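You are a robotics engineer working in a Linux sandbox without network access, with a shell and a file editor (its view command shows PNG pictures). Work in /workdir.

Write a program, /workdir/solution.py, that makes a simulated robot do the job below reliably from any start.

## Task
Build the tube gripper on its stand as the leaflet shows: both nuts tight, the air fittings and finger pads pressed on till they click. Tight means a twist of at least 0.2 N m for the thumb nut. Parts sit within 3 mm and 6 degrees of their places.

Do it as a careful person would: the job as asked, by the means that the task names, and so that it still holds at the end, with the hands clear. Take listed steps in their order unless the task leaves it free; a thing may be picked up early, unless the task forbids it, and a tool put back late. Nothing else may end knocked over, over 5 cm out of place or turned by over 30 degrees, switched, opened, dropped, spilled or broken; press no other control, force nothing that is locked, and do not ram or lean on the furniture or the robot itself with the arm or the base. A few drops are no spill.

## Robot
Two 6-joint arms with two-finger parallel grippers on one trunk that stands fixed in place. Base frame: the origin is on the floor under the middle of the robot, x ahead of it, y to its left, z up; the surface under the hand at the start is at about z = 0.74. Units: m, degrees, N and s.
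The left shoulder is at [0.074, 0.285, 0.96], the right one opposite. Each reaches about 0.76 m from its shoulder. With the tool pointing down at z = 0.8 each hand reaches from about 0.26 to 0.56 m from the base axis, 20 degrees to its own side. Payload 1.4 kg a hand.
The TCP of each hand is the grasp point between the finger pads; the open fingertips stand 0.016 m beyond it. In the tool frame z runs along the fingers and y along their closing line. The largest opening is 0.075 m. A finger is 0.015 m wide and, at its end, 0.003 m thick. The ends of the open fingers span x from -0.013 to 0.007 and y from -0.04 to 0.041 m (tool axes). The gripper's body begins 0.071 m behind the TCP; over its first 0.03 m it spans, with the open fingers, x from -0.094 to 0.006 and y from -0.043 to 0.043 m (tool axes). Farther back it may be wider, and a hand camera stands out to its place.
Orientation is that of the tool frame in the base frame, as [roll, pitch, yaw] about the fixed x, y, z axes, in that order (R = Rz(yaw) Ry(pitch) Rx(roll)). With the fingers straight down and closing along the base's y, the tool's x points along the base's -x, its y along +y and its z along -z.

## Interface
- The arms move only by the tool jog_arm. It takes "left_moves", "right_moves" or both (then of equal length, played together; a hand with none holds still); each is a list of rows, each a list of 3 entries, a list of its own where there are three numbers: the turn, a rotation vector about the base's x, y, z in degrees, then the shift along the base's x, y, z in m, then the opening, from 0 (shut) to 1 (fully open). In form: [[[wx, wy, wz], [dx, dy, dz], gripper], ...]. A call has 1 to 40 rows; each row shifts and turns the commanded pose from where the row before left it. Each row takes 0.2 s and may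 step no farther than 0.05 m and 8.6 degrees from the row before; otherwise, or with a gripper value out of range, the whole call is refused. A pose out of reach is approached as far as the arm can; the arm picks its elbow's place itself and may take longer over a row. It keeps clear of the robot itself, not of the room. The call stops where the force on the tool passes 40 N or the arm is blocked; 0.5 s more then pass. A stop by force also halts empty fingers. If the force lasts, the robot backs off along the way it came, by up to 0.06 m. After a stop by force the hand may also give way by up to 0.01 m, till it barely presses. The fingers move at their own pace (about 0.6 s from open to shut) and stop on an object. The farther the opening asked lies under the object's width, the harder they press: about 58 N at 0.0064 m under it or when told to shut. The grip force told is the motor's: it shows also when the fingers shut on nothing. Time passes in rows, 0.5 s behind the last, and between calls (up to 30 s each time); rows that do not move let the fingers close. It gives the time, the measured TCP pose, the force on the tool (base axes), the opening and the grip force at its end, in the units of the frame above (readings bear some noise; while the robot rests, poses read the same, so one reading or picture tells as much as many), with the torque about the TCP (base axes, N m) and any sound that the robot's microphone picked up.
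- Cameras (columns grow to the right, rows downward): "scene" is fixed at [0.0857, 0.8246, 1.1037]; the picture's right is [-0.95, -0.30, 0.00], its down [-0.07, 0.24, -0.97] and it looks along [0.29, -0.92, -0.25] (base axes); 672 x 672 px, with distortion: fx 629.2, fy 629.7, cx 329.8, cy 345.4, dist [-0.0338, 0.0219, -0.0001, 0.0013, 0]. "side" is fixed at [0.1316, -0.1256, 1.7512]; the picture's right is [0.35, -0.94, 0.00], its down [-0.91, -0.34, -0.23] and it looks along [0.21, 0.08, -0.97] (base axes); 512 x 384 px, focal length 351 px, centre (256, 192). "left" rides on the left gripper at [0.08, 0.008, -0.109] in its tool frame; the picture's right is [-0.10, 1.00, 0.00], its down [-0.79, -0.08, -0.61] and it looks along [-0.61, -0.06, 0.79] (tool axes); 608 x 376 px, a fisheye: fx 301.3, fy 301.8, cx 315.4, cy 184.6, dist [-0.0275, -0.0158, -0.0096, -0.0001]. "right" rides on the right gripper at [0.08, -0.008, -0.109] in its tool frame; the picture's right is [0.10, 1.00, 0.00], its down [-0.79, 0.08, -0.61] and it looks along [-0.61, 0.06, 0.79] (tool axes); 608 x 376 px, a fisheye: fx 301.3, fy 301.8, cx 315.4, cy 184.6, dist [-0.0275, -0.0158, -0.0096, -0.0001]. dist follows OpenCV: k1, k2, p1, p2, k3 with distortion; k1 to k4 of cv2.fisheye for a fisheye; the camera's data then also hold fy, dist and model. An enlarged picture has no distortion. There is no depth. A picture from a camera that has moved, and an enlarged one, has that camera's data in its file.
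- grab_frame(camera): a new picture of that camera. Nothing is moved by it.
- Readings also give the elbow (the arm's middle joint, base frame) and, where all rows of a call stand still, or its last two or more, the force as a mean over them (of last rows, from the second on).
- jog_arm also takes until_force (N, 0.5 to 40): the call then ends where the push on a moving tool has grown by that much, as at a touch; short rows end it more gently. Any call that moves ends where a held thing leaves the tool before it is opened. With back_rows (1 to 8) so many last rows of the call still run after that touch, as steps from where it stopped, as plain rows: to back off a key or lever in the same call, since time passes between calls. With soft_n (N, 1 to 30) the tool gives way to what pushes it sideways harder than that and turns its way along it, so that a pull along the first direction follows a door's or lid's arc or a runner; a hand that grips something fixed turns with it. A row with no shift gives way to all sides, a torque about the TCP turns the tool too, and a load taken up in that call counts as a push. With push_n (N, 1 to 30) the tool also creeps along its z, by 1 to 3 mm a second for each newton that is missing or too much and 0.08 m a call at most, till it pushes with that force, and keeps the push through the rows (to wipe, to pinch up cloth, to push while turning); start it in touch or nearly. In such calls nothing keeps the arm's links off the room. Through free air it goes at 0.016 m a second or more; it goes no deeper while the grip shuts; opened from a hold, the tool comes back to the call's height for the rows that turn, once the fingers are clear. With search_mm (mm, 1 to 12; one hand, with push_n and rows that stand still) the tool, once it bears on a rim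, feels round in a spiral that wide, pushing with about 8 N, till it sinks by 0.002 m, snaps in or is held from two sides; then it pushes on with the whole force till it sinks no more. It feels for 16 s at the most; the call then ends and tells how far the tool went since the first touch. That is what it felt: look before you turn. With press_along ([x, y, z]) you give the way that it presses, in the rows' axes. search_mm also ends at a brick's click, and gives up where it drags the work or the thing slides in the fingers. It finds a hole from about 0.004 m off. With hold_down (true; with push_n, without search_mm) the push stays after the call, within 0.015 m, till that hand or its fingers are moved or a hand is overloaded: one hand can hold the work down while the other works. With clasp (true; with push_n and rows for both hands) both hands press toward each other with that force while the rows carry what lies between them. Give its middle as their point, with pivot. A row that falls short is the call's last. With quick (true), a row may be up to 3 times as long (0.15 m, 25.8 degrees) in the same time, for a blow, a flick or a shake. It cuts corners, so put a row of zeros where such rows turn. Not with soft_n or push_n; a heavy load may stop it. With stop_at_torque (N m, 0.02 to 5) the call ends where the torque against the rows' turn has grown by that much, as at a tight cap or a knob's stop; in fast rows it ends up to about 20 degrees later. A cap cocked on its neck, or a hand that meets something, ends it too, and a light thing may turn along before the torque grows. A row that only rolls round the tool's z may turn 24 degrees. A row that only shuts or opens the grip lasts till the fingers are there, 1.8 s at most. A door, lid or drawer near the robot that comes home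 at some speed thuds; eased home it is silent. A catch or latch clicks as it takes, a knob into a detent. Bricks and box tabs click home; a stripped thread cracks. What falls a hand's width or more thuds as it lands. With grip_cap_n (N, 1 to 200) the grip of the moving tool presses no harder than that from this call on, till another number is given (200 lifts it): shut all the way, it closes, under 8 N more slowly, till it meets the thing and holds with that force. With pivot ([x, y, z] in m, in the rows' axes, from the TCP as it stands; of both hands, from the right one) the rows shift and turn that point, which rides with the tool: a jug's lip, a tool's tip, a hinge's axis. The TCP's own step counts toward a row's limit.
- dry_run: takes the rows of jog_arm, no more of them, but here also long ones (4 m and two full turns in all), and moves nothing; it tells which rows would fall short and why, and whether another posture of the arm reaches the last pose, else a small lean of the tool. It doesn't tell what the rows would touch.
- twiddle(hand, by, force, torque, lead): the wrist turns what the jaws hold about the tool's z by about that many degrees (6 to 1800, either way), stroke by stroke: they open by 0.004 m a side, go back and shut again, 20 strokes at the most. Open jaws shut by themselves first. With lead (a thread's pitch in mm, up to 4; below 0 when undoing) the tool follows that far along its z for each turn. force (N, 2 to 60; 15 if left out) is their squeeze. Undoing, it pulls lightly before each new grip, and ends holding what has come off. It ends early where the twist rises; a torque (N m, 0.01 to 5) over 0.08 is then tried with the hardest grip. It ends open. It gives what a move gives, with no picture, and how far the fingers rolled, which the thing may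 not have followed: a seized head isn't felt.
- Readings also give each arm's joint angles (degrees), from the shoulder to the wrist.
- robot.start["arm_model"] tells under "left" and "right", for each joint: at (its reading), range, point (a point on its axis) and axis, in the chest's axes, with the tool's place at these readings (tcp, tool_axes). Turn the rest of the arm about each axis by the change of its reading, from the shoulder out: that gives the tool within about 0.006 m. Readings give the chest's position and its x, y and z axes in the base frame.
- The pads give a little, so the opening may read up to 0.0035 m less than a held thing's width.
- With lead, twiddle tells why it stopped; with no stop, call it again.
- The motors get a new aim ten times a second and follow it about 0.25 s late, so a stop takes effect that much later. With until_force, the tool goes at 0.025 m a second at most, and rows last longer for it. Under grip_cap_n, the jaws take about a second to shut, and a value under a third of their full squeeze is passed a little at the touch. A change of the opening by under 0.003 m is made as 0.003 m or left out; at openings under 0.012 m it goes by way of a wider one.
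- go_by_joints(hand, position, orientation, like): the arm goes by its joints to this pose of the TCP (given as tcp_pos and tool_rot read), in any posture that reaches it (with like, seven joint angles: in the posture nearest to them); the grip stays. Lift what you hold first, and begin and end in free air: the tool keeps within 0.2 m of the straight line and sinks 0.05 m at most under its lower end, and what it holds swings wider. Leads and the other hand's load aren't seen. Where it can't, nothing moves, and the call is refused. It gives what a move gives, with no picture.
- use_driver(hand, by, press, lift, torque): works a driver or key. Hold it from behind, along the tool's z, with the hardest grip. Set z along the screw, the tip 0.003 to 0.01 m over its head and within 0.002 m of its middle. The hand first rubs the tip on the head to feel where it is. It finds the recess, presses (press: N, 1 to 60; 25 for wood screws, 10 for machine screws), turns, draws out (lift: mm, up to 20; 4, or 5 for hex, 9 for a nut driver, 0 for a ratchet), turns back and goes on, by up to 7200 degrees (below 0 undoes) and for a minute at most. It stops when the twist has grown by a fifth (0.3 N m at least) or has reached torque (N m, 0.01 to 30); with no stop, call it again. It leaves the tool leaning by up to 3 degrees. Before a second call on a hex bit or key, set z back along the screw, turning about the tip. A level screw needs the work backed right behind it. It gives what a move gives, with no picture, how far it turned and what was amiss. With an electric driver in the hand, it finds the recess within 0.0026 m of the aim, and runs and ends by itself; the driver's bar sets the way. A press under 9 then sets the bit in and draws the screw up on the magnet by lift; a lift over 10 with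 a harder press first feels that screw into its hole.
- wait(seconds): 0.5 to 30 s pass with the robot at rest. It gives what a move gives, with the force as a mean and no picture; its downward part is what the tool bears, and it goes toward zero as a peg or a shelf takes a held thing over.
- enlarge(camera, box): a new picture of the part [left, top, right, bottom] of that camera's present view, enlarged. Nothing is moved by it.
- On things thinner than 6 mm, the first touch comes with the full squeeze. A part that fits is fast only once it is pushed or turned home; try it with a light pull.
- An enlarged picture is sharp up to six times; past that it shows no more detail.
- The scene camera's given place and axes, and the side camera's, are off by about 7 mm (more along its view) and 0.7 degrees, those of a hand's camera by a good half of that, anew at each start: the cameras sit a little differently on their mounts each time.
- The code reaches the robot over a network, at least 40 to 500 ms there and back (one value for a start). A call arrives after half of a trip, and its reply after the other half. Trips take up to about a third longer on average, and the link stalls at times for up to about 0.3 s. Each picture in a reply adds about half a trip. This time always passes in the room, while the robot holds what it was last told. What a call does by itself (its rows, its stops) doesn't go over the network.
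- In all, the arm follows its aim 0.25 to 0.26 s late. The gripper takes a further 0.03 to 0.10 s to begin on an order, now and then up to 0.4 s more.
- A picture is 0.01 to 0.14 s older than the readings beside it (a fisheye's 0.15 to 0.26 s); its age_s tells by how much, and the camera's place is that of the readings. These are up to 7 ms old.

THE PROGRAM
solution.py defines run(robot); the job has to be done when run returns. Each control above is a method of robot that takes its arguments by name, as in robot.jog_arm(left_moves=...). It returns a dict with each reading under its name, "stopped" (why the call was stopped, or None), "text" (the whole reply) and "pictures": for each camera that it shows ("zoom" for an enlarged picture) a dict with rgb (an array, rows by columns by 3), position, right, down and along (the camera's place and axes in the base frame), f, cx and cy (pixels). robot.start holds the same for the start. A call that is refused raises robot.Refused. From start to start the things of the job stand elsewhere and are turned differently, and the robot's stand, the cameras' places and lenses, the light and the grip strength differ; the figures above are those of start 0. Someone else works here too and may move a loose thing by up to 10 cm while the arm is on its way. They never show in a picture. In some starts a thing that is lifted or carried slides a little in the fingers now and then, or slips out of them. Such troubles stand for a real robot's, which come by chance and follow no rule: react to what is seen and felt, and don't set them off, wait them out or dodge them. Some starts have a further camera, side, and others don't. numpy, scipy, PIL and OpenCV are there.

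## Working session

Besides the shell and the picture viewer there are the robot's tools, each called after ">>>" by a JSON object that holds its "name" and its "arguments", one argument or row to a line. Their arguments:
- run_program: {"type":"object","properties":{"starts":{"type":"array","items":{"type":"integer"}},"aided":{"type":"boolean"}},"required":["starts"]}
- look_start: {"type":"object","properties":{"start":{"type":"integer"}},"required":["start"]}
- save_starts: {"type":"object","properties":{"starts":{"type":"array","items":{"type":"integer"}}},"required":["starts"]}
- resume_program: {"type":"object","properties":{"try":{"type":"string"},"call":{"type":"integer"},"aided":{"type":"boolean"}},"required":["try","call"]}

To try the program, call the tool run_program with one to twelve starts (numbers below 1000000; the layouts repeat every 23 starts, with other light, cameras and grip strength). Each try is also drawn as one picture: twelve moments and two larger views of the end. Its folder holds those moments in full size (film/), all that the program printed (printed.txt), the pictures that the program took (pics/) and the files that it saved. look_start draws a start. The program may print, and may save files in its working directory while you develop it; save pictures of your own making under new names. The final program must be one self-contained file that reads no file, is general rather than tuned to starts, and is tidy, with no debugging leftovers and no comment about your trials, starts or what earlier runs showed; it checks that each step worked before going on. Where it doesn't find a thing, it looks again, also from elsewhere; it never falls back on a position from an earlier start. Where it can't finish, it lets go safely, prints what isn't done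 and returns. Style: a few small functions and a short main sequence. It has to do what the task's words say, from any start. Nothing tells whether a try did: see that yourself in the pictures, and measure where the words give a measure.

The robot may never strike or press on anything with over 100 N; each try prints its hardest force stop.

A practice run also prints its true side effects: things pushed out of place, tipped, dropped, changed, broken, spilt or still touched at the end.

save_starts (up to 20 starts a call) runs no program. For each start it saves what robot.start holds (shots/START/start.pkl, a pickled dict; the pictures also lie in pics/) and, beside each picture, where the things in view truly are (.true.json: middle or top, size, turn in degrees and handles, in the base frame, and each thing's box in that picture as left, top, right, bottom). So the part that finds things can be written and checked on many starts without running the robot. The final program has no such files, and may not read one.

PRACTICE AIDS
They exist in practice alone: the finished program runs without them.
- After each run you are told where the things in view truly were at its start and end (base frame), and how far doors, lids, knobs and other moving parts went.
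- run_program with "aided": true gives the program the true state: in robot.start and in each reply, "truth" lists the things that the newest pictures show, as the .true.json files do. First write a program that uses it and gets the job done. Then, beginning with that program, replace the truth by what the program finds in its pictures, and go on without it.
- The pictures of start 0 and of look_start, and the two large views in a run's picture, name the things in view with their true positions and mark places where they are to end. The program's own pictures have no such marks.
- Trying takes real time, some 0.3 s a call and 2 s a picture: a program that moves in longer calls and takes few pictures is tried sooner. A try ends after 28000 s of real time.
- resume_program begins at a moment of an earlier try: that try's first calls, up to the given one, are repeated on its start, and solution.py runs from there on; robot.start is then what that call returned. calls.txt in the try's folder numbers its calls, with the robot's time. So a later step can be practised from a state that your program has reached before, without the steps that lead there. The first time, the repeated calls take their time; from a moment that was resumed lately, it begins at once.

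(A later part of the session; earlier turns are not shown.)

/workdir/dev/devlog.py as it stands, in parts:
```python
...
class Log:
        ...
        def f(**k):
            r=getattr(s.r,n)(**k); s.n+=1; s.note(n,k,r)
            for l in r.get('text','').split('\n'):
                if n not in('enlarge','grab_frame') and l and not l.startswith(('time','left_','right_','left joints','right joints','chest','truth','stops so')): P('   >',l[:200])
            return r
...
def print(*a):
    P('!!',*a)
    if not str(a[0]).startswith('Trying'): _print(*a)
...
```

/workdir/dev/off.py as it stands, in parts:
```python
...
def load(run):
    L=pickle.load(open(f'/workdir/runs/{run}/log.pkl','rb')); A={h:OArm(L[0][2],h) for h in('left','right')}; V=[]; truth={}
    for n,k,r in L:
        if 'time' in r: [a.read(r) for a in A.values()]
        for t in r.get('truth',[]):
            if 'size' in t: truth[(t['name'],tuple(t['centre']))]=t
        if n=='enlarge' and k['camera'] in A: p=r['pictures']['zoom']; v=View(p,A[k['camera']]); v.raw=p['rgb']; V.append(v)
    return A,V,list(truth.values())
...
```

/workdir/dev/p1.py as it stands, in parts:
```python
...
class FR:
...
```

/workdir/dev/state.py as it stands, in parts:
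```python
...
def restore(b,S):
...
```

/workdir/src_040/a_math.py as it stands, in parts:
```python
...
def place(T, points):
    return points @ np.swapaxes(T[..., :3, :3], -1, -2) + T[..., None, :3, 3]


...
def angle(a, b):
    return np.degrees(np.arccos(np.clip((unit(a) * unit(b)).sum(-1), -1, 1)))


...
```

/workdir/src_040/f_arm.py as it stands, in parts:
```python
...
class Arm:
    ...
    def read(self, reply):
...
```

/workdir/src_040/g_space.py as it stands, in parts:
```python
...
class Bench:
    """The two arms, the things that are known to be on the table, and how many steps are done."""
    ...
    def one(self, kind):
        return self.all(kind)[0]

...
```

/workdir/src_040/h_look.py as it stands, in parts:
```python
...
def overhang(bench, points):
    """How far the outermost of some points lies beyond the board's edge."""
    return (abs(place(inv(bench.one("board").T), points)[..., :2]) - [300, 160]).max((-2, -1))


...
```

```bash
cd /workdir; cat dev/raw.py; python dev/raw.py 040_start41 238 275 | cut -c1-230; ls runs | grep -E "03[5-9]_start(6|9|18|29|32|41)$"
```

```text
# python dev/raw.py RUN from to : raw calls
import sys,pickle,numpy as np
np.set_printoptions(suppress=True,precision=1,linewidth=200)
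def calls(run):
    f=open(f'/workdir/runs/{run}/log.pkl','rb'); L=[]
    while True:
        try: L.append(pickle.load(f))
        except Exception: return L
if __name__=='__main__':
  L=calls(sys.argv[1])
  for i in range(int(sys.argv[2]),int(sys.argv[3])+1):
    n,k,r=L[i]
    if n!='jog_arm': continue
    s='left' if 'left_moves' in k else 'right'; m=k[s+'_moves']
    print(i,'%.1f'%r['time'],s[0],len(m),'d',(1000*np.sum([x[1] for x in m],0)),'o%.0f'%(m[-1][2]*75),'p',1000*np.array(r[s+'_tcp_pos']),'F',np.array(r[s+'_ft_force']),'T',r[s+'_wrist_torque'],'w%.1f'%(1000*r[s+'_width']),(r['stopped'] or '')[:40],r.get('heard') or '')
239 574.1 l 1 d [ -0.1   0.9 -15.5] o22 p [501.9  19.5 835.2] F [-3.3  4.2  2. ] T [-0.05, -0.04, -0.08] w22.0  
240 575.1 l 1 d [ 0.4  0.  -1.7] o22 p [502.6  21.4 831.9] F [-5.3  3.6  1.9] T [-0.03, -0.01, -0.02] w22.0  
241 576.1 l 1 d [ 0.  -1.2  0.3] o22 p [502.4  19.7 831.5] F [-2.9  2.7  0.9] T [-0.02, 0.01, -0.05] w22.0  
242 577.1 l 1 d [  0.   -0.3 -18.1] o22 p [501.9  19.3 813.3] F [0.2 1.3 1.9] T [0.04, 0.09, -0.05] w22.0  
243 578.2 l 1 d [0 0 0] o0 p [501.3  18.1 813.5] F [ 1.8 -0.8 -0.3] T [0.05, 0.17, 0.0] w5.3  
244 579.6 l 3 d [-8.2 -5.6 28.6] o0 p [496.5  18.7 815.9] F [ 20.1  -9.  -17.8] T [0.01, -0.15, 0.04] w5.3  
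245 580.6 l 1 d [-6.2  3.9 -2. ] o0 p [489.7  22.2 815.6] F [ 13.   -4.3 -11.2] T [-0.09, 0.0, -0.11] w5.3  
246 581.6 l 1 d [-7.6  3.6 -1.6] o0 p [483.   24.7 815.6] F [11.7 -5.2 -9.6] T [-0.1, 0.06, -0.13] w5.3  
247 582.6 l 1 d [-7.2  3.5 -1.6] o0 p [474.8  28.  815.3] F [ 10.8  -3.7 -10.9] T [-0.11, 0.11, -0.14] w5.3  
248 583.7 l 1 d [-8.3  3.8 -1.3] o0 p [473.4  28.3 816.2] F [ 20.4  -9.9 -17.3] T [0.07, 0.0, 0.01] w5.3  
249 584.9 l 1 d [-2.9  1.6 -1.9] o0 p [472.9  28.4 815.7] F [ 20.  -10.  -14.2] T [0.16, 0.07, 0.04] w5.3  
250 585.9 l 1 d [-2.5  1.4 -1.8] o0 p [472.7  28.3 816.5] F [ 25.9 -12.7 -22.4] T [0.0, -0.15, -0.04] w5.3  
251 587.2 l 1 d [-2.1  1.6 -1.8] o0 p [473.4  28.6 814.5] F [ 0.9  1.3 -0.7] T [0.03, -0.18, 0.02] w5.3 stopped in row 1 (left hand): the force  
252 588.8 l 3 d [-18.6   5.8  14.4] o0 p [472.9  28.8 815. ] F [ 0.4  1.1 -1.1] T [-0.08, -0.19, -0.07] w5.3 stopped in row 3 (left hand): the force  
253 590.4 l 3 d [-20.9   7.2  12.1] o0 p [472.8  28.9 814.9] F [-0.8  2.4 -0.6] T [-0.06, -0.2, -0.12] w5.3 stopped in row 3 (left hand): the force  
254 591.9 l 3 d [-22.5   8.1  11. ] o0 p [472.6  29.  815.2] F [ 1.4  1.1 -0.6] T [-0.1, -0.2, -0.09] w5.3 stopped in row 3 (left hand): the force  
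255 593.5 l 3 d [-22.5   8.1  10.6] o0 p [471.2  28.4 815.5] F [0.8 1.2 0.2] T [-0.04, -0.1, -0.12] w5.3 stopped in row 3 (left hand): the force  
256 595.0 l 3 d [-22.1   9.9  10. ] o0 p [470.9  28.3 815.7] F [-0.4  1.4 -1.2] T [-0.1, -0.15, -0.05] w5.3 stopped in row 3 (left hand): the force  
257 596.6 l 3 d [-21.8  10.8   9.6] o0 p [470.4  28.6 815.9] F [ 1.3  0.  -1.5] T [-0.07, -0.21, -0.07] w5.3 stopped in row 3 (left hand): the force  
258 598.2 l 3 d [-21.7  11.4   9.1] o0 p [470.   28.6 816.1] F [ 0.9 -0.1 -1.5] T [-0.12, -0.18, -0.1] w5.3 stopped in row 3 (left hand): the force  
259 599.7 l 3 d [-21.5  12.3   8.7] o0 p [468.9  29.2 817.1] F [ 1.  -0.7  0.2] T [0.25, 0.11, 0.1] w5.3 stopped in row 3 (left hand): the force  
260 601.3 l 3 d [-21.5  12.7   7.4] o0 p [469.   29.1 816.8] F [ 0.7  0.2 -2.1] T [-0.04, -0.15, -0.07] w5.3 stopped in row 3 (left hand): the force  
261 602.9 l 3 d [-21.3  13.3   7.6] o0 p [468.5  29.2 817.2] F [-0.3  0.8 -1.3] T [-0.1, -0.18, -0.03] w5.3 stopped in row 3 (left hand): the force  
262 604.5 l 3 d [-21.1  13.9   7. ] o0 p [467.9  29.3 817.7] F [ 0.5  1.5 -1.3] T [-0.1, -0.17, -0.08] w5.3 stopped in row 3 (left hand): the force  
263 606.0 l 3 d [-21.   14.6   6.3] o0 p [466.9  29.1 817.9] F [ 1.4  0.2 -1. ] T [-0.06, -0.15, -0.07] w5.3 stopped in row 3 (left hand): the force  
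264 607.0 l 1 d [ 0.  -0.1 -3.9] o0 p [467.   28.9 817.4] F [-2.8  3.3  0.7] T [-0.13, -0.03, -0.07] w5.3  
265 608.8 l 3 d [ 0.1 -0.1  3.4] o22 p [466.7  29.  817.9] F [ 1.4  0.  -0.3] T [-0.02, -0.03, -0.06] w22.4  
266 610.1 l 2 d [ 0.   0.4 25. ] o22 p [465.2  30.5 840.2] F [-0.4  0.  -2.2] T [-0.04, -0.06, -0.03] w22.4  
269 616.9 l 18 d [-262.7  439.5  167.9] o22 p [ 203.3  469.5 1004.7] F [2.7 0.5 1.4] T [0.05, 0.04, 0.09] w22.4  
270 621.2 r 17 d [248.6 446.  -37.2] o0 p [452.4 -21.8 974.9] F [ 0.9  0.4 -0.4] T [0.01, -0.06, 0.03] w0.0  
273 631.3 r 17 d [-248.6 -446.    37.2] o0 p [ 205.3 -467.6 1007.8] F [ 3.2 -1.5  1.9] T [0.05, 0.02, -0.05] w0.0  
274 635.6 l 17 d [ 272.5 -442.2 -160.2] o22 p [474.4  29.3 850.8] F [ 1.2 -0.2  3.3] T [0.09, 0.06, -0.08] w22.4  
036_start18
036_start9
037_start6
039_start32
```

View /workdir/runs/040_start41/film.png

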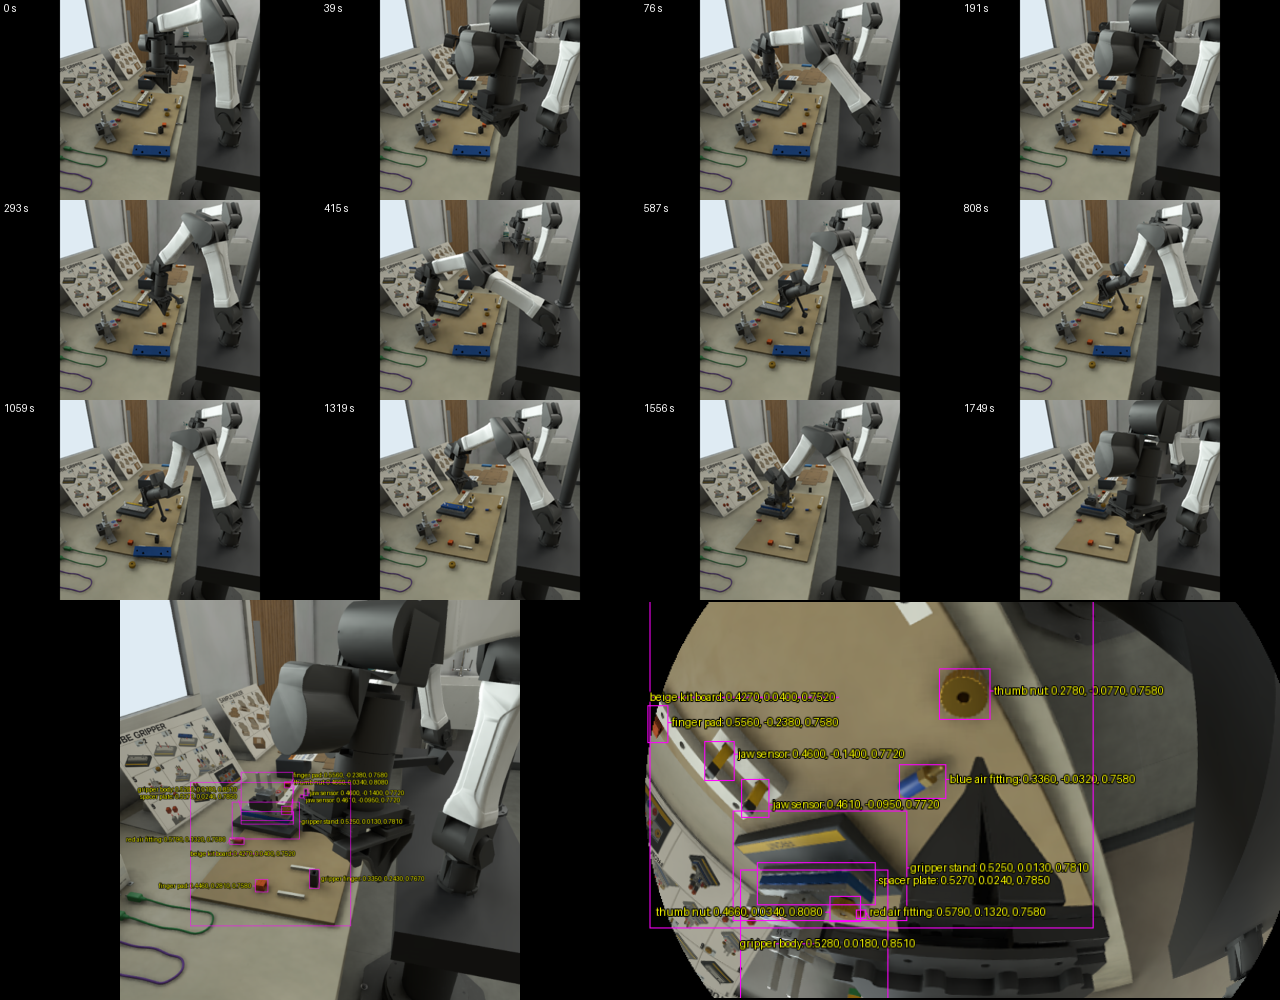

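```bash
cd /workdir; cat src/c_parts.py | head -70; grep -n "def overhang" -A14 src/*.py; sed -n 1,12p runs/040_start41/log.txt | cut -c1-250; ls runs/040_start41/v | head -80 | tr '\n' ' '
```

```text
# ---------------------------------------------------------------- the kit and the hand

ANY, GREY, BLACK, YELLOW, GOLD, ORANGE, RED, BLUE = range(8)
BOTH = (-1, 1)


def finger_pieces(width, sections):
    """Both fingers as convex pieces; a section gives z, the back edge, the inner face's relief and the thickness."""
    cuts = [[(x, width / 2 + relief + y, z) for x in (back, 6) for y in (0, thick)]
            for z, back, relief, thick in sections]
    return [(np.array(a + b) * [1, side, 1], BLACK) for a, b in zip(cuts, cuts[1:]) for side in BOTH]


FINGER = ((16, -6.7, 0, 2.85), (-10.65, -29, 0.65, 6.9), (-30, -47.3, 2.1, 13.5), (-56, -90, 3, 22), (-74, -94, 3, 22))


@functools.cache
def hand(width):
    """The gripper in the tool frame: fingers, rail, motor, and last the camera's stalk and the camera."""
    body = (slab(104, 88, -92, -70, -42), rod(62, -200, -92, -44, 0, 8), slab(90, 24, -135, -119, 32),
            place(at(80, 0, -109) @ spin(Y, -37.6), slab(28, 44, -28, 0)))
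    return Shape(finger_pieces(width, FINGER) + [(piece, BLACK) for piece in body], step=5)


def fingertips(width):
    shape = Shape(finger_pieces(width, FINGER[:3]), step=0.8)
    shape.edges = shape.edges[(abs(shape.edges[:, 5]) > 0.3) | (shape.edges[:, 2] > 15.9)]
    return shape


def fitting(colour):
    stem = np.vstack([ring(3.6, 0), rod(5.9, 1.8, 12)])
    return Shape([(stem, GOLD), (rod(14.4, 12, 18), GOLD), (rod(13.7, 18, 37.6), colour)], [(ring(4.9, 37.7), ANY)], 0.8)


def body():
    solids = [(slab(152, 40, 0, 6.8), GREY), (slab(45.2, 29.6, 6.8, 62), GREY), (slab(59.6, 15.5, 62, 68), GREY),
              (slab(57.8, 26, 26, 54, 0, 28), BLACK), (slab(58, 38, 32, 48, 0, -34), GREY)]
    marks = []
    for side, colour in zip(BOTH, (RED, BLUE)):
        solids += [(slab(17.6, 19.6, 68, 76, 18 * side), GREY), (slab(6, 10, 76, 119, 18 * side), GREY)]
        marks += [(ring(7.1, 6.8, 62 * side), ANY), (ring(9.3, 6.8, 36 * side, 11), ANY),
                  (rect(10.8, 8.6, 54, 16 * side, 31.2), BLACK), (ring(20.8, 48, 16 * side, -40), colour),
                  (ring(6.3, 48, 16 * side, -40), ANY)]
    return Shape(solids, marks, 2)


def pad():
    ribs = [place(at(8 * side, y, 10) @ spin(Y, 90 * side), rect(16, 1.7, 0)) for side in BOTH for y in (-5, 5)]
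    return Shape([(slab(16, 20, 0, 10), ORANGE), (slab(15.8, 19.8, 10, 19.8), ORANGE)],
                 [(outline, ORANGE) for outline in ribs + [rect(8.5, 12.6, 0)[::-1]]], 0.8)


# Each part's origin is the middle of its underside as it is fitted; the stand's lies on its block between the studs.
SHAPES = {
    "stand": Shape([(slab(188.9, 118.9, -27.6, -11.9, 0, -10.2), BLACK), (slab(152, 48, -11.9, 0), GREY)]
                   + [(rod(5.8, 0, 33.5, 62 * side, 0, 16), ANY) for side in BOTH],
                   [(rect(180.4, 14.3, -11.7, 0, -59.1), YELLOW)]
                   + [(ring(8.6, 0, 36 * side, 10.8), BLACK) for side in BOTH], 2.5),
    "dowel": Shape([(np.vstack([rod(8, 1.6, 30.4), rod(5.7, 0, 32)]), ANY)], step=0.8),
    "spacer": Shape([(slab(152, 44, 0.3, 12), BLUE)],
                    [(ring(size, z, x * side, y)[::way], ANY) for side in BOTH for z, way in ((12, 1), (0.3, -1))
                     for size, x, y in ((7.3, 62, 0), (9.5, 36, 11))], 2),
    "body": body(),
    "nut": Shape([(rod(15, 0, 4.3), GOLD), (rod(25.5, 4.3, 16, corners=32), GOLD)],
                 [(ring(7.3, 16), ANY), (ring(7.3, 0)[::-1], ANY)], 0.8),
    "sensor": Shape([(slab(10, 8, 0, 36.8), YELLOW), (slab(9.85, 7.8, 36.8, 44), BLACK)], step=0.8),
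    "red fitting": fitting(RED),
    "blue fitting": fitting(BLUE),
    "finger": Shape([(slab(16, 19.9, 0, 34), BLACK)],
src/h_look.py:235:def overhang(bench, points):
src/h_look.py-236-    """How far the outermost of some points lies beyond the board's edge."""
src/h_look.py-237-    return (abs(place(inv(bench.one("board").T), points)[..., :2]) - [300, 160]).max((-2, -1))
src/h_look.py-238-
src/h_look.py-239-
src/h_look.py-240-def floors(bench, point):
src/h_look.py-241-    """The heights at which something near a point may rest."""
src/h_look.py-242-    beyond, top = overhang(bench, point[None]), Relief(bench.all("board") + bench.all("stand")).height(point, 4)
src/h_look.py-243-    return [floor for floor, there in ((TABLE, beyond > -16), (BOARD, beyond < 16), (top, top > BOARD + 1)) if there]
src/h_look.py-244-
src/h_look.py-245-
src/h_look.py-246-def candidates(bench, kind, views, patience):
src/h_look.py-247-    """Things of a kind that the views may show and that are not known yet, the likeliest first."""
src/h_look.py-248-    found = [(1, Thing(kind, bench.one("board").T @ at(x, 35))) for x in (135, 180) if kind == "sensor"]
src/h_look.py-249-    cues = [(cue, view, pixel, view.points(pixel[None], BOARD + 10)[0])
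[69 128s c68] parcel [array([  0.,  -0.,  -0., 423., 131.,   1.])]
[69 128s c68] stand [564.6   7.6 779.8] yaw -11.6 tilt 1.7 awk 25.4 [[-0.3, 0.8, 0.2, 0.7, -1.5, -3.6], [-0.7, 0.4, 0.4, 0.3, -1.8, -3.7]]
[69 128s c68] CHECK calibrated 69
[69 128s c68] - survey
[99 221s c99] inspect body True v 30 [580.1 236.1 811.4] moved 0.6 tilt 0.0 sup 0.78 col 0.88 credit 0.33
[102 237s c101] inspect spacer True v 31 [339.3 311.1 761.2] moved 2.7 tilt 10.0 sup 0.89 col 0.96 credit 0.39
[105 243s c104] inspect red fitting True v 32 [585.6 129.3 759. ] moved 1.1 tilt 93.0 sup 0.74 col 0.76 credit 0.34
[108 251s c106] inspect blue fitting True v 33 [339.2 -35.6 757.7] moved 1.9 tilt 91.0 sup 0.81 col 0.82 credit 0.41
[118 279s c118] inspect pad True v 36 [ 565.5 -244.6  758.6] moved 6.3 tilt 90.0 sup 0.83 col 0.95 credit 0.43
[128 309s c129] inspect pad True v 39 [324.9 120.1 758.6] moved 2.6 tilt 91.0 sup 0.88 col 0.90 credit 0.48
[132 333s c141] inspect nut False v 40 [ 468.9 -150.9  772. ] moved 0.0 tilt 89.0 sup 0.28 col 0.21 credit -0.12
[135 340s c142] inspect nut True v 41 [331.9  20.4 758.5] moved 4.1 tilt 0.0 sup 0.73 col 0.96 credit 0.33
1.pkl 1.png 10.pkl 10.png 100.pkl 100.png 101.pkl 101.png 102.pkl 102.png 103.pkl 103.png 104.pkl 104.png 105.pkl 105.png 106.pkl 106.png 107.pkl 107.png 108.pkl 108.png 109.pkl 109.png 11.pkl 11.png 110.pkl 110.png 111.pkl 111.png 112.pkl 112.png 113.pkl 113.png 114.pkl 114.png 115.pkl 115.png 116.pkl 116.png 117.pkl 117.png 118.pkl 118.png 119.pkl 119.png 12.pkl 12.png 120.pkl 120.png 121.pkl 121.png 122.pkl 122.png 123.pkl 123.png 124.pkl 124.png 125.pkl 125.png 126.pkl 126.png 127.pkl 127.png 128.pkl 128.png 129.pkl 129.png 13.pkl 13.png 130.pkl 130.png 131.pkl 131.png 132.pkl 132.png 133.pkl 133.png 134.pkl 134.png 
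```

```bash
cd /workdir; for r in 036_start18 036_start9 037_start6 039_start32; do echo "== $r"; grep -n -E "haul|awk|stopped|Stopped" runs/$r/log.txt | head -12 | cut -c1-200; done; cat dev/h.py
```

```text
== 036_start18
1:[69 120s c50] stand [563.7   8.5 779.5] yaw -11.5 tilt 1.9 awk 25.1 [[-0.3, 0.7, 0.5, 0.5, -1.6, -3.6], [-0.6, 0.5, 0.6, 0.0, -1.8, -3.5]]
27:[211 447s c133] stand [563.7   8.5 779.5] yaw -11.5 tilt 1.9 awk 25.1 [[-0.3, 0.7, 0.5, 0.5, -1.6, -3.6], [-0.6, 0.5, 0.6, 0.0, -1.8, -3.5]]
29:[211 447s c133] plan_haul now 25.1 cost 2.6 (1, 130) 190 ['red fitting', 'nut']
46:[254 527s c147] - haul 1 130
49:[319 628s c157] stand [467.3  75.  781. ] yaw 58.7 tilt 0.0 awk 1.5 [[-0.3, 0.7, 0.5, 0.5, -1.6, -3.6], [-0.6, 0.5, 0.6, 0.0, -1.8, -3.5]]
147:[581 1142s c216]    > stopped in row 29 (left hand): the held thing left the tool; the commanded pose is now the measured one
168:[654 1360s c226]    > stopped in row 29 (left hand): the held thing left the tool; the commanded pose is now the measured one
169:[655 1366s c226]    > stopped in row 26 (left hand): the held thing left the tool; the commanded pose is now the measured one
170:[656 1374s c226]    > stopped in row 32 (left hand): the held thing left the tool; the commanded pose is now the measured one
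171:[657 1382s c226]    > stopped in row 29 (left hand): the held thing left the tool; the commanded pose is now the measured one
172:[658 1389s c226]    > stopped in row 29 (left hand): the held thing left the tool; the commanded pose is now the measured one
173:[659 1396s c226]    > stopped in row 29 (left hand): the held thing left the tool; the commanded pose is now the measured one
== 036_start9
1:[69 105s c52] stand [531.  196.4 780.7] yaw 163.0 tilt 2.0 awk 3.9 [[-1.1, 0.0, 1.1, -0.4, 0.2, 1.6], [-0.6, 0.7, 0.1, 4.4, 1.5, -3.6]]
19:[189 344s c123] stand [531.  196.4 780.7] yaw 163.0 tilt 2.0 awk 3.9 [[-1.1, 0.0, 1.1, -0.4, 0.2, 1.6], [-0.6, 0.7, 0.1, 4.4, 1.5, -3.6]]
21:[189 344s c123] plan_haul now 3.9 cost 0.9 (-1, 200) 100 ['dowel']
31:[212 391s c134] - haul -1 200
34:[236 421s c138] stand [463.1 184.8 781.5] yaw 125.3 tilt 0.2 awk 0.0 [[-1.1, 0.0, 1.1, -0.4, 0.2, 1.6], [-0.6, 0.7, 0.1, 4.4, 1.5, -3.6]]
== 037_start6
1:[69 100s c42] stand [589.3 133.9 780.3] yaw 162.1 tilt 2.7 awk 17.9 [[0.7, 0.1, 0.5, 0.0, -0.5, 0.9], [0.0, 0.7, -0.7, -1.0, -2.4, -0.5]]
18:[164 303s c99] stand [589.3 133.9 780.3] yaw 162.1 tilt 2.7 awk 17.9 [[0.7, 0.1, 0.5, 0.0, -0.5, 0.9], [0.0, 0.7, -0.7, -1.0, -2.4, -0.5]]
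20:[164 303s c99] plan_haul now 17.9 cost 1.8 (-1, 130) 190 ['body', 'nut', 'dowel']
27:[180 334s c107]    > stopped in row 7 (left hand): the held thing left the tool; the commanded pose is now the measured one
29:[180 334s c107] !! Trying again: the left arm stopped: stopped in row 7 (left hand): the held thing left the tool; the commanded pose is now the measured one
33:[190 346s c111] plan_haul now 17.9 cost 1.6 (-1, 130) 190 ['nut', 'dowel']
50:[227 408s c125] - haul -1 130
53:[260 447s c128] stand [487.3 220.3 780.8] yaw -135.6 tilt 0.0 awk 0.0 [[0.7, 0.1, 0.5, 0.0, -0.5, 0.9], [0.0, 0.7, -0.7, -1.0, -2.4, -0.5]]
== 039_start32
2:[69 124s c31] stand [530.7 196.1 780.3] yaw 163.0 tilt 2.1 awk 3.9 [[-1.0, -0.1, 1.2, -0.6, 0.2, 1.9], [-0.5, 0.3, 0.5, 4.1, 1.6, -3.8]]
17:[185 384s c73] stand [530.7 196.1 780.3] yaw 163.0 tilt 2.1 awk 3.9 [[-1.0, -0.1, 1.2, -0.6, 0.2, 1.9], [-0.5, 0.3, 0.5, 4.1, 1.6, -3.8]]
19:[185 384s c73] plan_haul now 3.9 cost 0.9 (-1, 200) 100 ['dowel']
29:[206 429s c80] - haul -1 200
32:[229 466s c87] stand [469.5 175.8 780.8] yaw 125.8 tilt 0.1 awk 0.1 [[-1.0, -0.1, 1.2, -0.6, 0.2, 1.9], [-0.5, 0.3, 0.5, 4.1, 1.6, -3.8]]
495:[1490 3256s c587]    > stopped in row 1 (left hand): the force on the tool passed its limit at 40 N (the readings are from after the stop); the commanded pose is now the measured one
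497:[1490 3256s c587] !! Trying again: the left arm stopped: stopped in row 1 (left hand): the force on the tool passed its limit at 40 N (the readings are from after the stop); the commanded pose is 
exec(open('/workdir/dev/p1.py').read().split("if __name__")[0])
sys.path.insert(0,'/workdir/dev'); from lay import things; import glob,re
NAME={'gripper stand':'stand','dowel pin':'dowel','spacer plate':'spacer','gripper body':'body','thumb nut':'nut','jaw sensor':'sensor','red air fitting':'red fitting','blue air fitting':'blue fitting','gripper finger':'finger','finger pad':'pad'}
def truth(s): return [(NAME[t['name']],np.array(t['centre'])*1000,t['tilt'],t['yaw']) for t in things(s%23) if t['name'] in NAME]
def lastck(run): return max(glob.glob(f'/workdir/runs/{run}/ck/*.pkl'),key=lambda f:int(f.split('/')[-1][:-4]))
```

```bash
cd /workdir; diff src_039/l_haul.py src/l_haul.py; cat dev/lay.py | head -30; cat dev/mock.py; grep -h -E "plan_haul|^\[[0-9]+ [0-9]+s c[0-9]+\] stand" runs/039_*/log.txt | cut -c1-100 | head -0
```

```text
36c36,37
<         rear, front = (fixed.height(place(poses, rect(10, 100, 0, x * side, -10))).min(1) >= BOARD - 1 for x in (-80, 90))
---
>         rear, front = (overhang(bench, place(poses, rect(10, 100, 0, x * side, -10))) for x in (-80, 90))
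>         passable = np.cumprod((rear < max(0, rear[0] + 1)) & np.r_[True, clear[1:]])
38c39
<         for i in np.flatnonzero(np.cumprod(rear & np.r_[True, clear[1:]]) * front * (lengths >= 40))[::2]:
---
>         for i in np.flatnonzero(passable * (front < 0) * (lengths >= 40))[::2]:
51c52
<         if leeway(q).min() > 6 and relief.clears(T[:1], 22, 4)[0]:
---
>         if leeway(q).min() > 3 and relief.clears(T[:1], 22, 4)[0]:
53c54
<             if leeway(q[:2] + give).min() > 0:
---
>             if leeway(q[:2] + give).min() > -3:
import json,glob,numpy as np,cv2,sys
def things(s):
    out=[]
    for f in glob.glob(f'/workdir/shots/{s}/pics/*.true.json'):
        for t in json.load(open(f))['things']:
            if 'size' in t and 'centre' in t and not any(t['name']==u['name'] and t['centre']==u['centre'] for u in out): out.append(t)
    return out
COL={'stand':(90,90,90),'spacer':(200,80,0),'body':(160,160,160),'dowel':(255,0,255),'sensor':(0,200,200),'finger pad':(0,120,255),'gripper finger':(0,0,0),'nut':(0,150,150),'red':(0,0,255),'blue':(255,0,0),'board':(120,170,200)}
if __name__=='__main__':
  S=470; tiles=[]
  for s in range(20):
    im=np.full((300,470,3),255,np.uint8); P=lambda x,y:(int(275-y*S),int(385-x*S))
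    for y in(.3,-.3): cv2.circle(im,P(.06,y),int(.5*S),(200,255,200),1)
    for t in sorted(things(s),key=lambda t:-t['size'][0]):
        c=[v for k,v in COL.items() if k in t['name']]; c=c[0] if c else (0,255,0)
        a=np.radians(t['yaw']); R=np.array([[np.cos(a),-np.sin(a)],[np.sin(a),np.cos(a)]])
        pts=np.array([P(*(R@(np.array(t['size'][:2])*k/2)+t['centre'][:2])) for k in([-1,-1],[1,-1],[1,1],[-1,1])])
        cv2.polylines(im,[pts],True,c,1 if t['size'][0]>.05 else 2)
        if t['name'] in('gripper stand','gripper body'): cv2.line(im,tuple(pts[0]),tuple(pts[1]),(0,200,255),3)
        if t['tilt']>3: cv2.putText(im,str(t['tilt']),(pts[:,0].max()+2,pts[:,1].max()),0,.3,c)
    cv2.putText(im,f'{s} n={len(things(s))}',(3,14),0,.5,(0,0,0)); tiles.append(im)
  cv2.imwrite('/tmp/m.png',np.vstack([np.hstack(tiles[i:i+4]) for i in range(0,20,4)]))
# planner-level test on true layouts: python dev/mock.py 0 1 2 ...
exec(open('/workdir/dev/cmp.py').read().split("if __name__=='__main__':\n  for d")[0])
import traceback
class Mock:
    Refused=type('Refused',(Exception,),{})
    def __init__(s,n):
        s.start=FR(n).start; s.T={k:pose(Rotation.from_euler('xyz',s.start[k+'_tool_rot'],degrees=True).as_rotvec(degrees=True),1000*np.array(s.start[k+'_tcp_pos'])) for k in('left','right')}; s.w={'left':.075,'right':.075}; s.t=0; s.b=None; s.k=0
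    def reply(s,heard=None):
        r=dict(stopped=None,heard=heard,text='')
        for k,T in s.T.items(): r.update({k+'_tool_rot':Rotation.from_matrix(T[:3,:3]).as_euler('xyz',degrees=True),k+'_tcp_pos':T[:3,3]/1000,k+'_width':s.w[k],k+'_wrist_torque':[0,0,.1 if s.k%40<30 else .6]})
        return r
    def wait(s,seconds): s.t+=seconds+.3; return s.reply()
    def jog_arm(s,quick=False,**k):
        (n,rows),=k.items(); a=n[:-6]; assert 1<=len(rows)<=40
        for w,d,o in rows:
            assert norm(w)<=8.6*(1+2*quick) and norm(d)<=.05*(1+2*quick) and 0<=o<=1,(w,d,o)
            t=s.T[a]; s.T[a]=pose(np.array(w,float),t[:3,3]+1000*np.array(d))@at(*-t[:3,3])@t
        s.w[a]=max(o*.075,s.hold.get(a,0)); s.t+=.8+.2*len(rows); s.k+=round(o*75)in (16,20); return s.reply()
PAR=pickle.load(open('/workdir/dev/parcel.pkl','rb'))
def build(n):
    r=Mock(n); b=Bench(r); r.hold={}; b.unknown=TABLE
    for t in things(n):
        c=np.array(t['centre'])*1000
        if 'board' in t['name'] and 'kit' in t['name']: T=at(*c[:2],BOARD)@spin(Z,t['yaw']); b.things+=[Thing('board',T),Thing('leaflet',T),Thing('parcel',T@nudge(PAR[n]))]
    if not b.all('board'):
        ss=[t for t in truth(n) if t[0]=='sensor' and t[2]<3 and abs(t[1][2]-772)<2]; s=min(ss,key=lambda t:t[1][1])
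        T=at(*s[1][:2],BOARD)@spin(Z,s[3])@at(-180,-35); b.things+=[Thing('board',T),Thing('leaflet',T),Thing('parcel',T@nudge(PAR[n]))]
    for k,c,tilt,yaw in sorted(truth(n),key=lambda t:t[0]!='stand'):
        if k=='stand': b.things.append(Thing(k,at(*c[:2],781)@spin(Z,yaw)@at(0,10.2,0))); continue
        sh=SHAPES[k]; opts=[spin(Z,yaw)@spin(ax,tilt*sg)@at(*-sh.middle) for ax in((X,) if k in('body',) else (Y,X)) for sg in(1,-1)]
        rel=Relief(b.all('board')); T=min((at(*c)@o for o in opts),key=lambda T:abs(rel.headroom(T[None],sh.edges[:,:3],-4)[0]))
        b.things.append(Thing(k,T))
    for a in b.arms: b.swing(a,a.rest)
    return r,b
OUT=[]
def shoot(self,p,r): self.robot.t+=1.3
Arm.shoot=shoot
Arm.command=lambda self,q,*a:np.clip(q+self.bias,LOW+[0,0,14,0,0,0],HIGH)
fit_stand=lambda *a:None; observe=lambda *a:True; refind_stand=lambda b:setattr(b,'astray',False)
def feel_hold(b,arm): pass
_pick,_plan,_release,_ph,_strokes=pick,plan,release,push_home,strokes
def pick(b,t,m):
    _d=m.arm.drive
    def d(*c,**k):
        if len(c)==1 and np.ndim(c[0])==0 and c[0]==0: m.arm.robot.hold[m.arm.side]=(m.width-1)/1000
        return _d(*c,**k)
    m.arm.drive=d
    try: return _pick(b,t,m)
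    finally: del m.arm.drive
def release(b,a,o):
    a.robot.hold[a.side]=0; t=a.load
    if t: a.read(a.robot.reply()); 
    if t and getattr(a,'target',None) is not None: t.T=a.target
    a.target=None; _release(b,a,o)
_pd=put_down
def put_down(b,m): m.arm.target=m.T; _pd(b,m)
def plan(b,t,*a,**k):
    m=_plan(b,t,*a,**k); OUT.append('%s%.0f/%.0f%s'%(m.arm.side[0],angle((t.T@m.grip)[:3,2],-Z),angle((m.T@m.grip)[:3,2],-Z),('' if m.final else '>')+('~' if abs(m.skew-np.eye(4)).max()>1e-6 else ''))); return m
def push_home(a,m,c): a.clicks+=1
def strokes(b,s):
    a,g=_strokes(b,s); OUT.append('[%s%d° lean%.0f]'%(a.side[0],3*len(g)-3,angle(g[0][:3,2],-Z))); return a,g
def sighted(b,step):
    top=place(b.one('stand').T@step.seat,Z[None]*(SHAPES[step.kind].corners[:,2].max()-6))[0]; look(b,top,50,170+SHAPES[step.kind].radius,0,45)
    return Thing(step.kind,b.one('stand').T@step.seat) if b.lacks(step.kind) else None
def survey(b,k,*a,**kw):
    if not b.all(k): raise Trouble('survey')
_sa=set_aside
def set_aside(b,t,o): OUT.append('A:'+t.kind[:3]); _sa(b,t,o)
def haul(b,side,bearing,poses):
    a,T=haul_grip(b,side,bearing,poses); approach(b,a,T,35,22); b.one('stand').T=poses[-1]; OUT.append('HAUL%s(%d,%d)'%(a.side[0],bearing,10*len(poses)-10)); a.glide(at(z=40)@a.tool(a.goal))
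def print(*a): OUT.append('<'+str(a[0]).replace('Trying again: ','')+'>')
import builtins
if __name__=='__main__':
  for n in map(int,sys.argv[1:]):
    OUT.clear(); t0=time.time()
    try:
        r,b=build(n); OUT.append('awk%.1f'%awkwardness(b,b.one('stand').T)); bring_near(b); OUT.append('awk%.1f'%awkwardness(b,b.one('stand').T))
        for step in STEPS:
            OUT.append('|'+step.kind[:3]); install(b,step)
        stow(b)
    except Trouble as e: OUT.append('FAIL '+str(e))
    except Exception: OUT.append(traceback.format_exc()[-700:])
    o=[x for i,x in enumerate(OUT) if x[0]!='<' or x not in OUT[max(0,i-3):i]]
    builtins.print(n,'%.0fs cpu%.0f'%(r.t,time.time()-t0),' '.join(o)[:900],flush=True)
```

```bash
cd /workdir; for d in runs/03[6-9]_start* runs/040_start*; do s=${d##*start}; echo -n "$(printf %02d $((s%23))) ${d#runs/} : "; grep -E "\] stand \[|- haul" $d/log.txt | sed -E 's/^\[[^]]*\] //; s/\[\[.*//; s/stand //' | uniq | head -5 | tr '\n' '|' | cut -c1-200; echo; done | sort
```

```text
00 036_start0 : [419.   -2.3 782. ] yaw -89.8 tilt 0.2 awk 0.4 |
00 037_start23 : [419.6  -1.9 782.2] yaw -89.7 tilt 0.2 awk 0.4 |
01 037_start1 : [578.3 278.2 781.6] yaw -179.5 tilt 0.4 awk 8.8 |- haul -1 150|- haul 1 210|[507.6 277.9 781.4] yaw -159.1 tilt 0.5 awk 1.3 |
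01 039_start24 : [577.5 279.2 782. ] yaw -179.5 tilt 0.5 awk 8.6 |
01 040_start47 : [577.7 278.9 781.7] yaw -179.5 tilt 0.5 awk 8.7 |- haul 1 190|[482.5 264.  782.8] yaw -177.9 tilt 0.9 awk 0.5 |
02 036_start2 : [343.  274.6 782.3] yaw 2.4 tilt 0.2 awk 0.0 |
02 037_start25 : [343.2 274.3 782. ] yaw 2.4 tilt 0.3 awk 0.0 |
02 039_start48 : [342.7 274.7 782.3] yaw 2.4 tilt 0.3 awk 0.0 |
03 036_start3 : [526.3 120.2 781.8] yaw 9.3 tilt 0.2 awk 5.3 |- haul 1 130|[472.7 172.8 782.6] yaw 56.7 tilt 0.4 awk 0.0 |
03 039_start26 : [527.1 120.6 781.7] yaw 9.4 tilt 0.1 awk 5.4 |- haul 1 130|[468.1 175.9 782.3] yaw 59.7 tilt 0.3 awk 0.0 |
04 037_start4 : [553.6  10.1 780.4] yaw -178.7 tilt 1.4 awk 21.9 |- haul -1 150|[410.5  56.2 781.4] yaw -132.0 tilt 0.6 awk 0.0 |
04 039_start27 : [554.3  10.2 780.5] yaw -178.6 tilt 1.3 awk 22.1 |- haul -1 150|[411.3  62.4 781.3] yaw -137.4 tilt 0.5 awk 0.0 |
05 037_start5 : [558.7 203.4 781.6] yaw -91.9 tilt 0.2 awk 5.2 |- haul 1 160|[491.2 224.2 781.4] yaw -137.7 tilt 0.1 awk 0.1 |
05 040_start28 : [559.3 203.2 781.5] yaw -91.9 tilt 0.2 awk 5.3 |- haul 1 160|[492.6 221.1 780.5] yaw -136.3 tilt 0.2 awk 0.2 |
06 037_start6 : [589.3 133.9 780.3] yaw 162.1 tilt 2.7 awk 17.9 |- haul -1 130|[487.3 220.3 780.8] yaw -135.6 tilt 0.0 awk 0.0 |
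06 040_start29 : [589.4 131.6 780.2] yaw 161.8 tilt 2.7 awk 18.2 |- haul 1 170|- haul 1 160|- haul 1 170|- haul 1 160|
07 036_start7 : [345.9  57.  781.9] yaw 166.4 tilt 0.3 awk 0.0 |
07 039_start30 : [345.9  57.  781.9] yaw 166.5 tilt 0.3 awk 0.0 |
08 036_start8 : [476.2 121.1 781.8] yaw -89.6 tilt 0.1 awk 0.5 |
08 039_start31 : [476.7 119.3 781.9] yaw -89.7 tilt 0.1 awk 0.6 |
08 040_start54 : [476.8 119.2 781.9] yaw -89.6 tilt 0.0 awk 0.6 |
09 036_start9 : [531.  196.4 780.7] yaw 163.0 tilt 2.0 awk 3.9 |- haul -1 200|[463.1 184.8 781.5] yaw 125.3 tilt 0.2 awk 0.0 |
09 039_start32 : [530.7 196.1 780.3] yaw 163.0 tilt 2.1 awk 3.9 |- haul -1 200|[469.5 175.8 780.8] yaw 125.8 tilt 0.1 awk 0.1 |
09 040_start55 : [530.9 195.5 780.8] yaw 163.0 tilt 1.9 awk 3.9 |- haul 1 190|[502.5 187.8 781.1] yaw 169.9 tilt 1.6 awk 2.0 |
10 036_start10 : [486.9 189.3 782. ] yaw -93.3 tilt 0.1 awk 0.0 |
10 039_start33 : [487.8 189.3 782.1] yaw -93.5 tilt 0.1 awk 0.0 |
10 040_start56 : [487.4 188.7 782. ] yaw -93.4 tilt 0.0 awk 0.0 |
11 037_start11 : [513.3 142.5 781.7] yaw -90.7 tilt 0.2 awk 2.1 |
11 039_start34 : [513.2 142.1 781.7] yaw -90.7 tilt 0.2 awk 2.1 |
11 040_start57 : [513.4 142.  781.7] yaw -90.7 tilt 0.2 awk 2.1 |
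12 036_start12 : [447.5 172.4 781.9] yaw -88.1 tilt 0.1 awk 0.0 |
12 037_start35 : [447.9 172.2 781.5] yaw -88.0 tilt 0.2 awk 0.0 |
13 036_start13 : [500.4  13.4 781.7] yaw -91.9 tilt 0.1 awk 7.0 |- haul 1 150|[434.1  58.8 781.2] yaw -143.2 tilt 0.3 awk 0.2 |
13 039_start36 : [500.3  12.8 781.8] yaw -92.0 tilt 0.1 awk 7.0 |- haul 1 150|[430.   59.9 781.6] yaw -145.5 tilt 0.6 awk 0.1 |
14 036_start14 : [458.5  60.4 781.8] yaw -90.0 tilt 0.1 awk 1.2 |
14 037_start37 : [458.3  60.1 782. ] yaw -90.1 tilt 0.2 awk 1.2 |
14 038_start37 : 
14 039_start60 : [458.9  62.6 781.8] yaw -89.8 tilt 0.1 awk 1.2 |
15 037_start15 : [596.4  64.5 781. ] yaw -99.6 tilt 0.1 awk 26.5 |- haul -1 170|[464.5 115.  781.4] yaw -37.4 tilt 0.5 awk 1.3 |
15 039_start38 : [597.2  64.1 780.8] yaw -99.6 tilt 0.1 awk 26.8 |- haul 1 160|[471.2  90.8 779.2] yaw -168.7 tilt 0.7 awk 1.7 |
15 040_start61 : [595.6  63.1 781.3] yaw -99.8 tilt 0.1 awk 26.4 |- haul 1 160|[469.8  91.4 779.8] yaw -169.2 tilt 0.6 awk 1.6 |
16 036_start16 : [430.8 117.4 782.1] yaw -92.4 tilt 0.1 awk 0.0 |
16 040_start39 : [429.5 116.9 782.3] yaw -92.3 tilt 0.1 awk 0.0 |
17 037_start17 : [469.1 221.8 782. ] yaw -93.2 tilt 0.2 awk 0.0 |
17 040_start40 : [468.7 220.7 781.7] yaw -93.3 tilt 0.1 awk 0.0 |
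18 036_start18 : [563.7   8.5 779.5] yaw -11.5 tilt 1.9 awk 25.1 |- haul 1 130|[467.3  75.  781. ] yaw 58.7 tilt 0.0 awk 1.5 |
18 040_start41 : [564.6   7.6 779.8] yaw -11.6 tilt 1.7 awk 25.4 |- haul -1 160|- haul -1 140|[509.   28.7 781. ] yaw -13.1 tilt 0.0 awk 9.4 |
19 037_start19 : [523.3 102.4 781.5] yaw -89.8 tilt 0.1 awk 4.7 |- haul 1 160|[468.9 115.4 781.9] yaw -125.2 tilt 0.5 awk 0.3 |
19 040_start42 : [523.2 100.3 781.5] yaw -89.9 tilt 0.1 awk 4.8 |- haul 1 160|[464.2 115.6 781.6] yaw -128.3 tilt 0.5 awk 0.2 |grep: runs/038_start37/log.txt: No such file or directory
```

```bash
cd /workdir; cat > /tmp/feet.py <<'E'
exec(open('/workdir/dev/h.py').read())
import glob,os
seen={}
for d in sorted(glob.glob('/workdir/runs/040_*')+glob.glob('/workdir/runs/039_*')+glob.glob('/workdir/runs/037_*')):
    s=int(d.split('start')[1]); 
    cks=sorted(glob.glob(d+'/ck/*.pkl'),key=lambda f:int(f.split('/')[-1][:-4]))
    if len(cks)<2: continue
    try:
        b=Bench(FR()); restore(b,pickle.load(open(cks[1],'rb')))
    except Exception as e: print(d,e); continue
    T=b.one('stand').T
    c=np.array([[x,y-10.2,0] for x in(-94.5,94.5) for y in(-59.5,59.5)]); f=np.array([[x,y-10.2,0] for x in(-80,80) for y in(-45,45)])
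    oc=[overhang(b,place(T,p[None])) for p in c]; of=[overhang(b,place(T,p[None])) for p in f]
    if max(oc)>-5: print(s%23,d[14:],'tilt %.1f'%angle(T[:3,2],Z),'z %.1f'%T[2,3],'corner',np.round(oc),'feet',np.round(of),'dz',np.round(place(T,f)[:,2]-782,1))
E
python /tmp/feet.py | sort -n
```

```text
1 037_start1 tilt 0.4 z 781.6 corner [  14.   14. -145. -145.] feet [  -1.   -0. -159. -160.] dz [-1.  -0.9  0.   0.1]
1 039_start24 tilt 0.5 z 782.0 corner [  13.   14. -144. -145.] feet [  -1.   -1. -159. -159.] dz [-0.8 -0.5  0.4  0.7]
1 040_start47 tilt 0.5 z 781.7 corner [  13.   14. -144. -145.] feet [  -1.   -1. -159. -159.] dz [-1.  -0.8  0.2  0.4]
3 039_start26 tilt 0.1 z 781.7 corner [-155. -132.   21.   -2.] feet [-153. -149.    4.  -14.] dz [-0.5 -0.3 -0.4 -0.2]
4 037_start4 tilt 1.4 z 780.4 corner [  26.   31. -157. -158.] feet [  12.   16. -148. -144.] dz [-3.3 -3.6  0.5  0.1]
4 039_start27 tilt 1.3 z 780.5 corner [  26.   31. -157. -158.] feet [  12.   16. -148. -144.] dz [-3.1 -3.4  0.5  0.1]
6 037_start6 tilt 2.7 z 780.3 corner [  97.   54.  -79. -122.] feet [  78.   45.  -71. -104.] dz [-6.2 -4.7  0.9  2.4]
6 040_start29 tilt 2.7 z 780.2 corner [  96.   53.  -80. -123.] feet [  77.   45.  -71. -104.] dz [-6.1 -4.8  0.9  2.3]
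7 039_start30 tilt 0.3 z 781.9 corner [-124. -154.  -13.   17.] feet [-142. -155.  -23.   -0.] dz [-0.3 -0.6  0.4  0.2]
9 039_start32 tilt 2.1 z 780.3 corner [  68.   41. -116. -143.] feet [  50.   30. -105. -125.] dz [-5.  -4.3  0.7  1.4]
9 040_start55 tilt 1.9 z 780.8 corner [  67.   41. -117. -143.] feet [  50.   30. -106. -126.] dz [-4.1 -3.7  1.2  1.6]
15 037_start15 tilt 0.1 z 781.0 corner [-121.   -3. -148.  -31.] feet [-109.  -20. -132.  -43.] dz [-0.9 -0.8 -1.1 -1.1]
15 039_start38 tilt 0.1 z 780.8 corner [-121.   -3. -148.  -30.] feet [-108.  -19. -132.  -43.] dz [-1.1 -1.  -1.3 -1.2]
15 040_start61 tilt 0.1 z 781.3 corner [-121.   -4. -149.  -31.] feet [-109.  -20. -132.  -43.] dz [-0.4 -0.5 -0.8 -0.9]
18 040_start41 tilt 1.7 z 779.8 corner [-137. -113.   48.   72.] feet [-119. -101.   37.   55.] dz [ 0.4  0.1 -4.3 -4.7]
```

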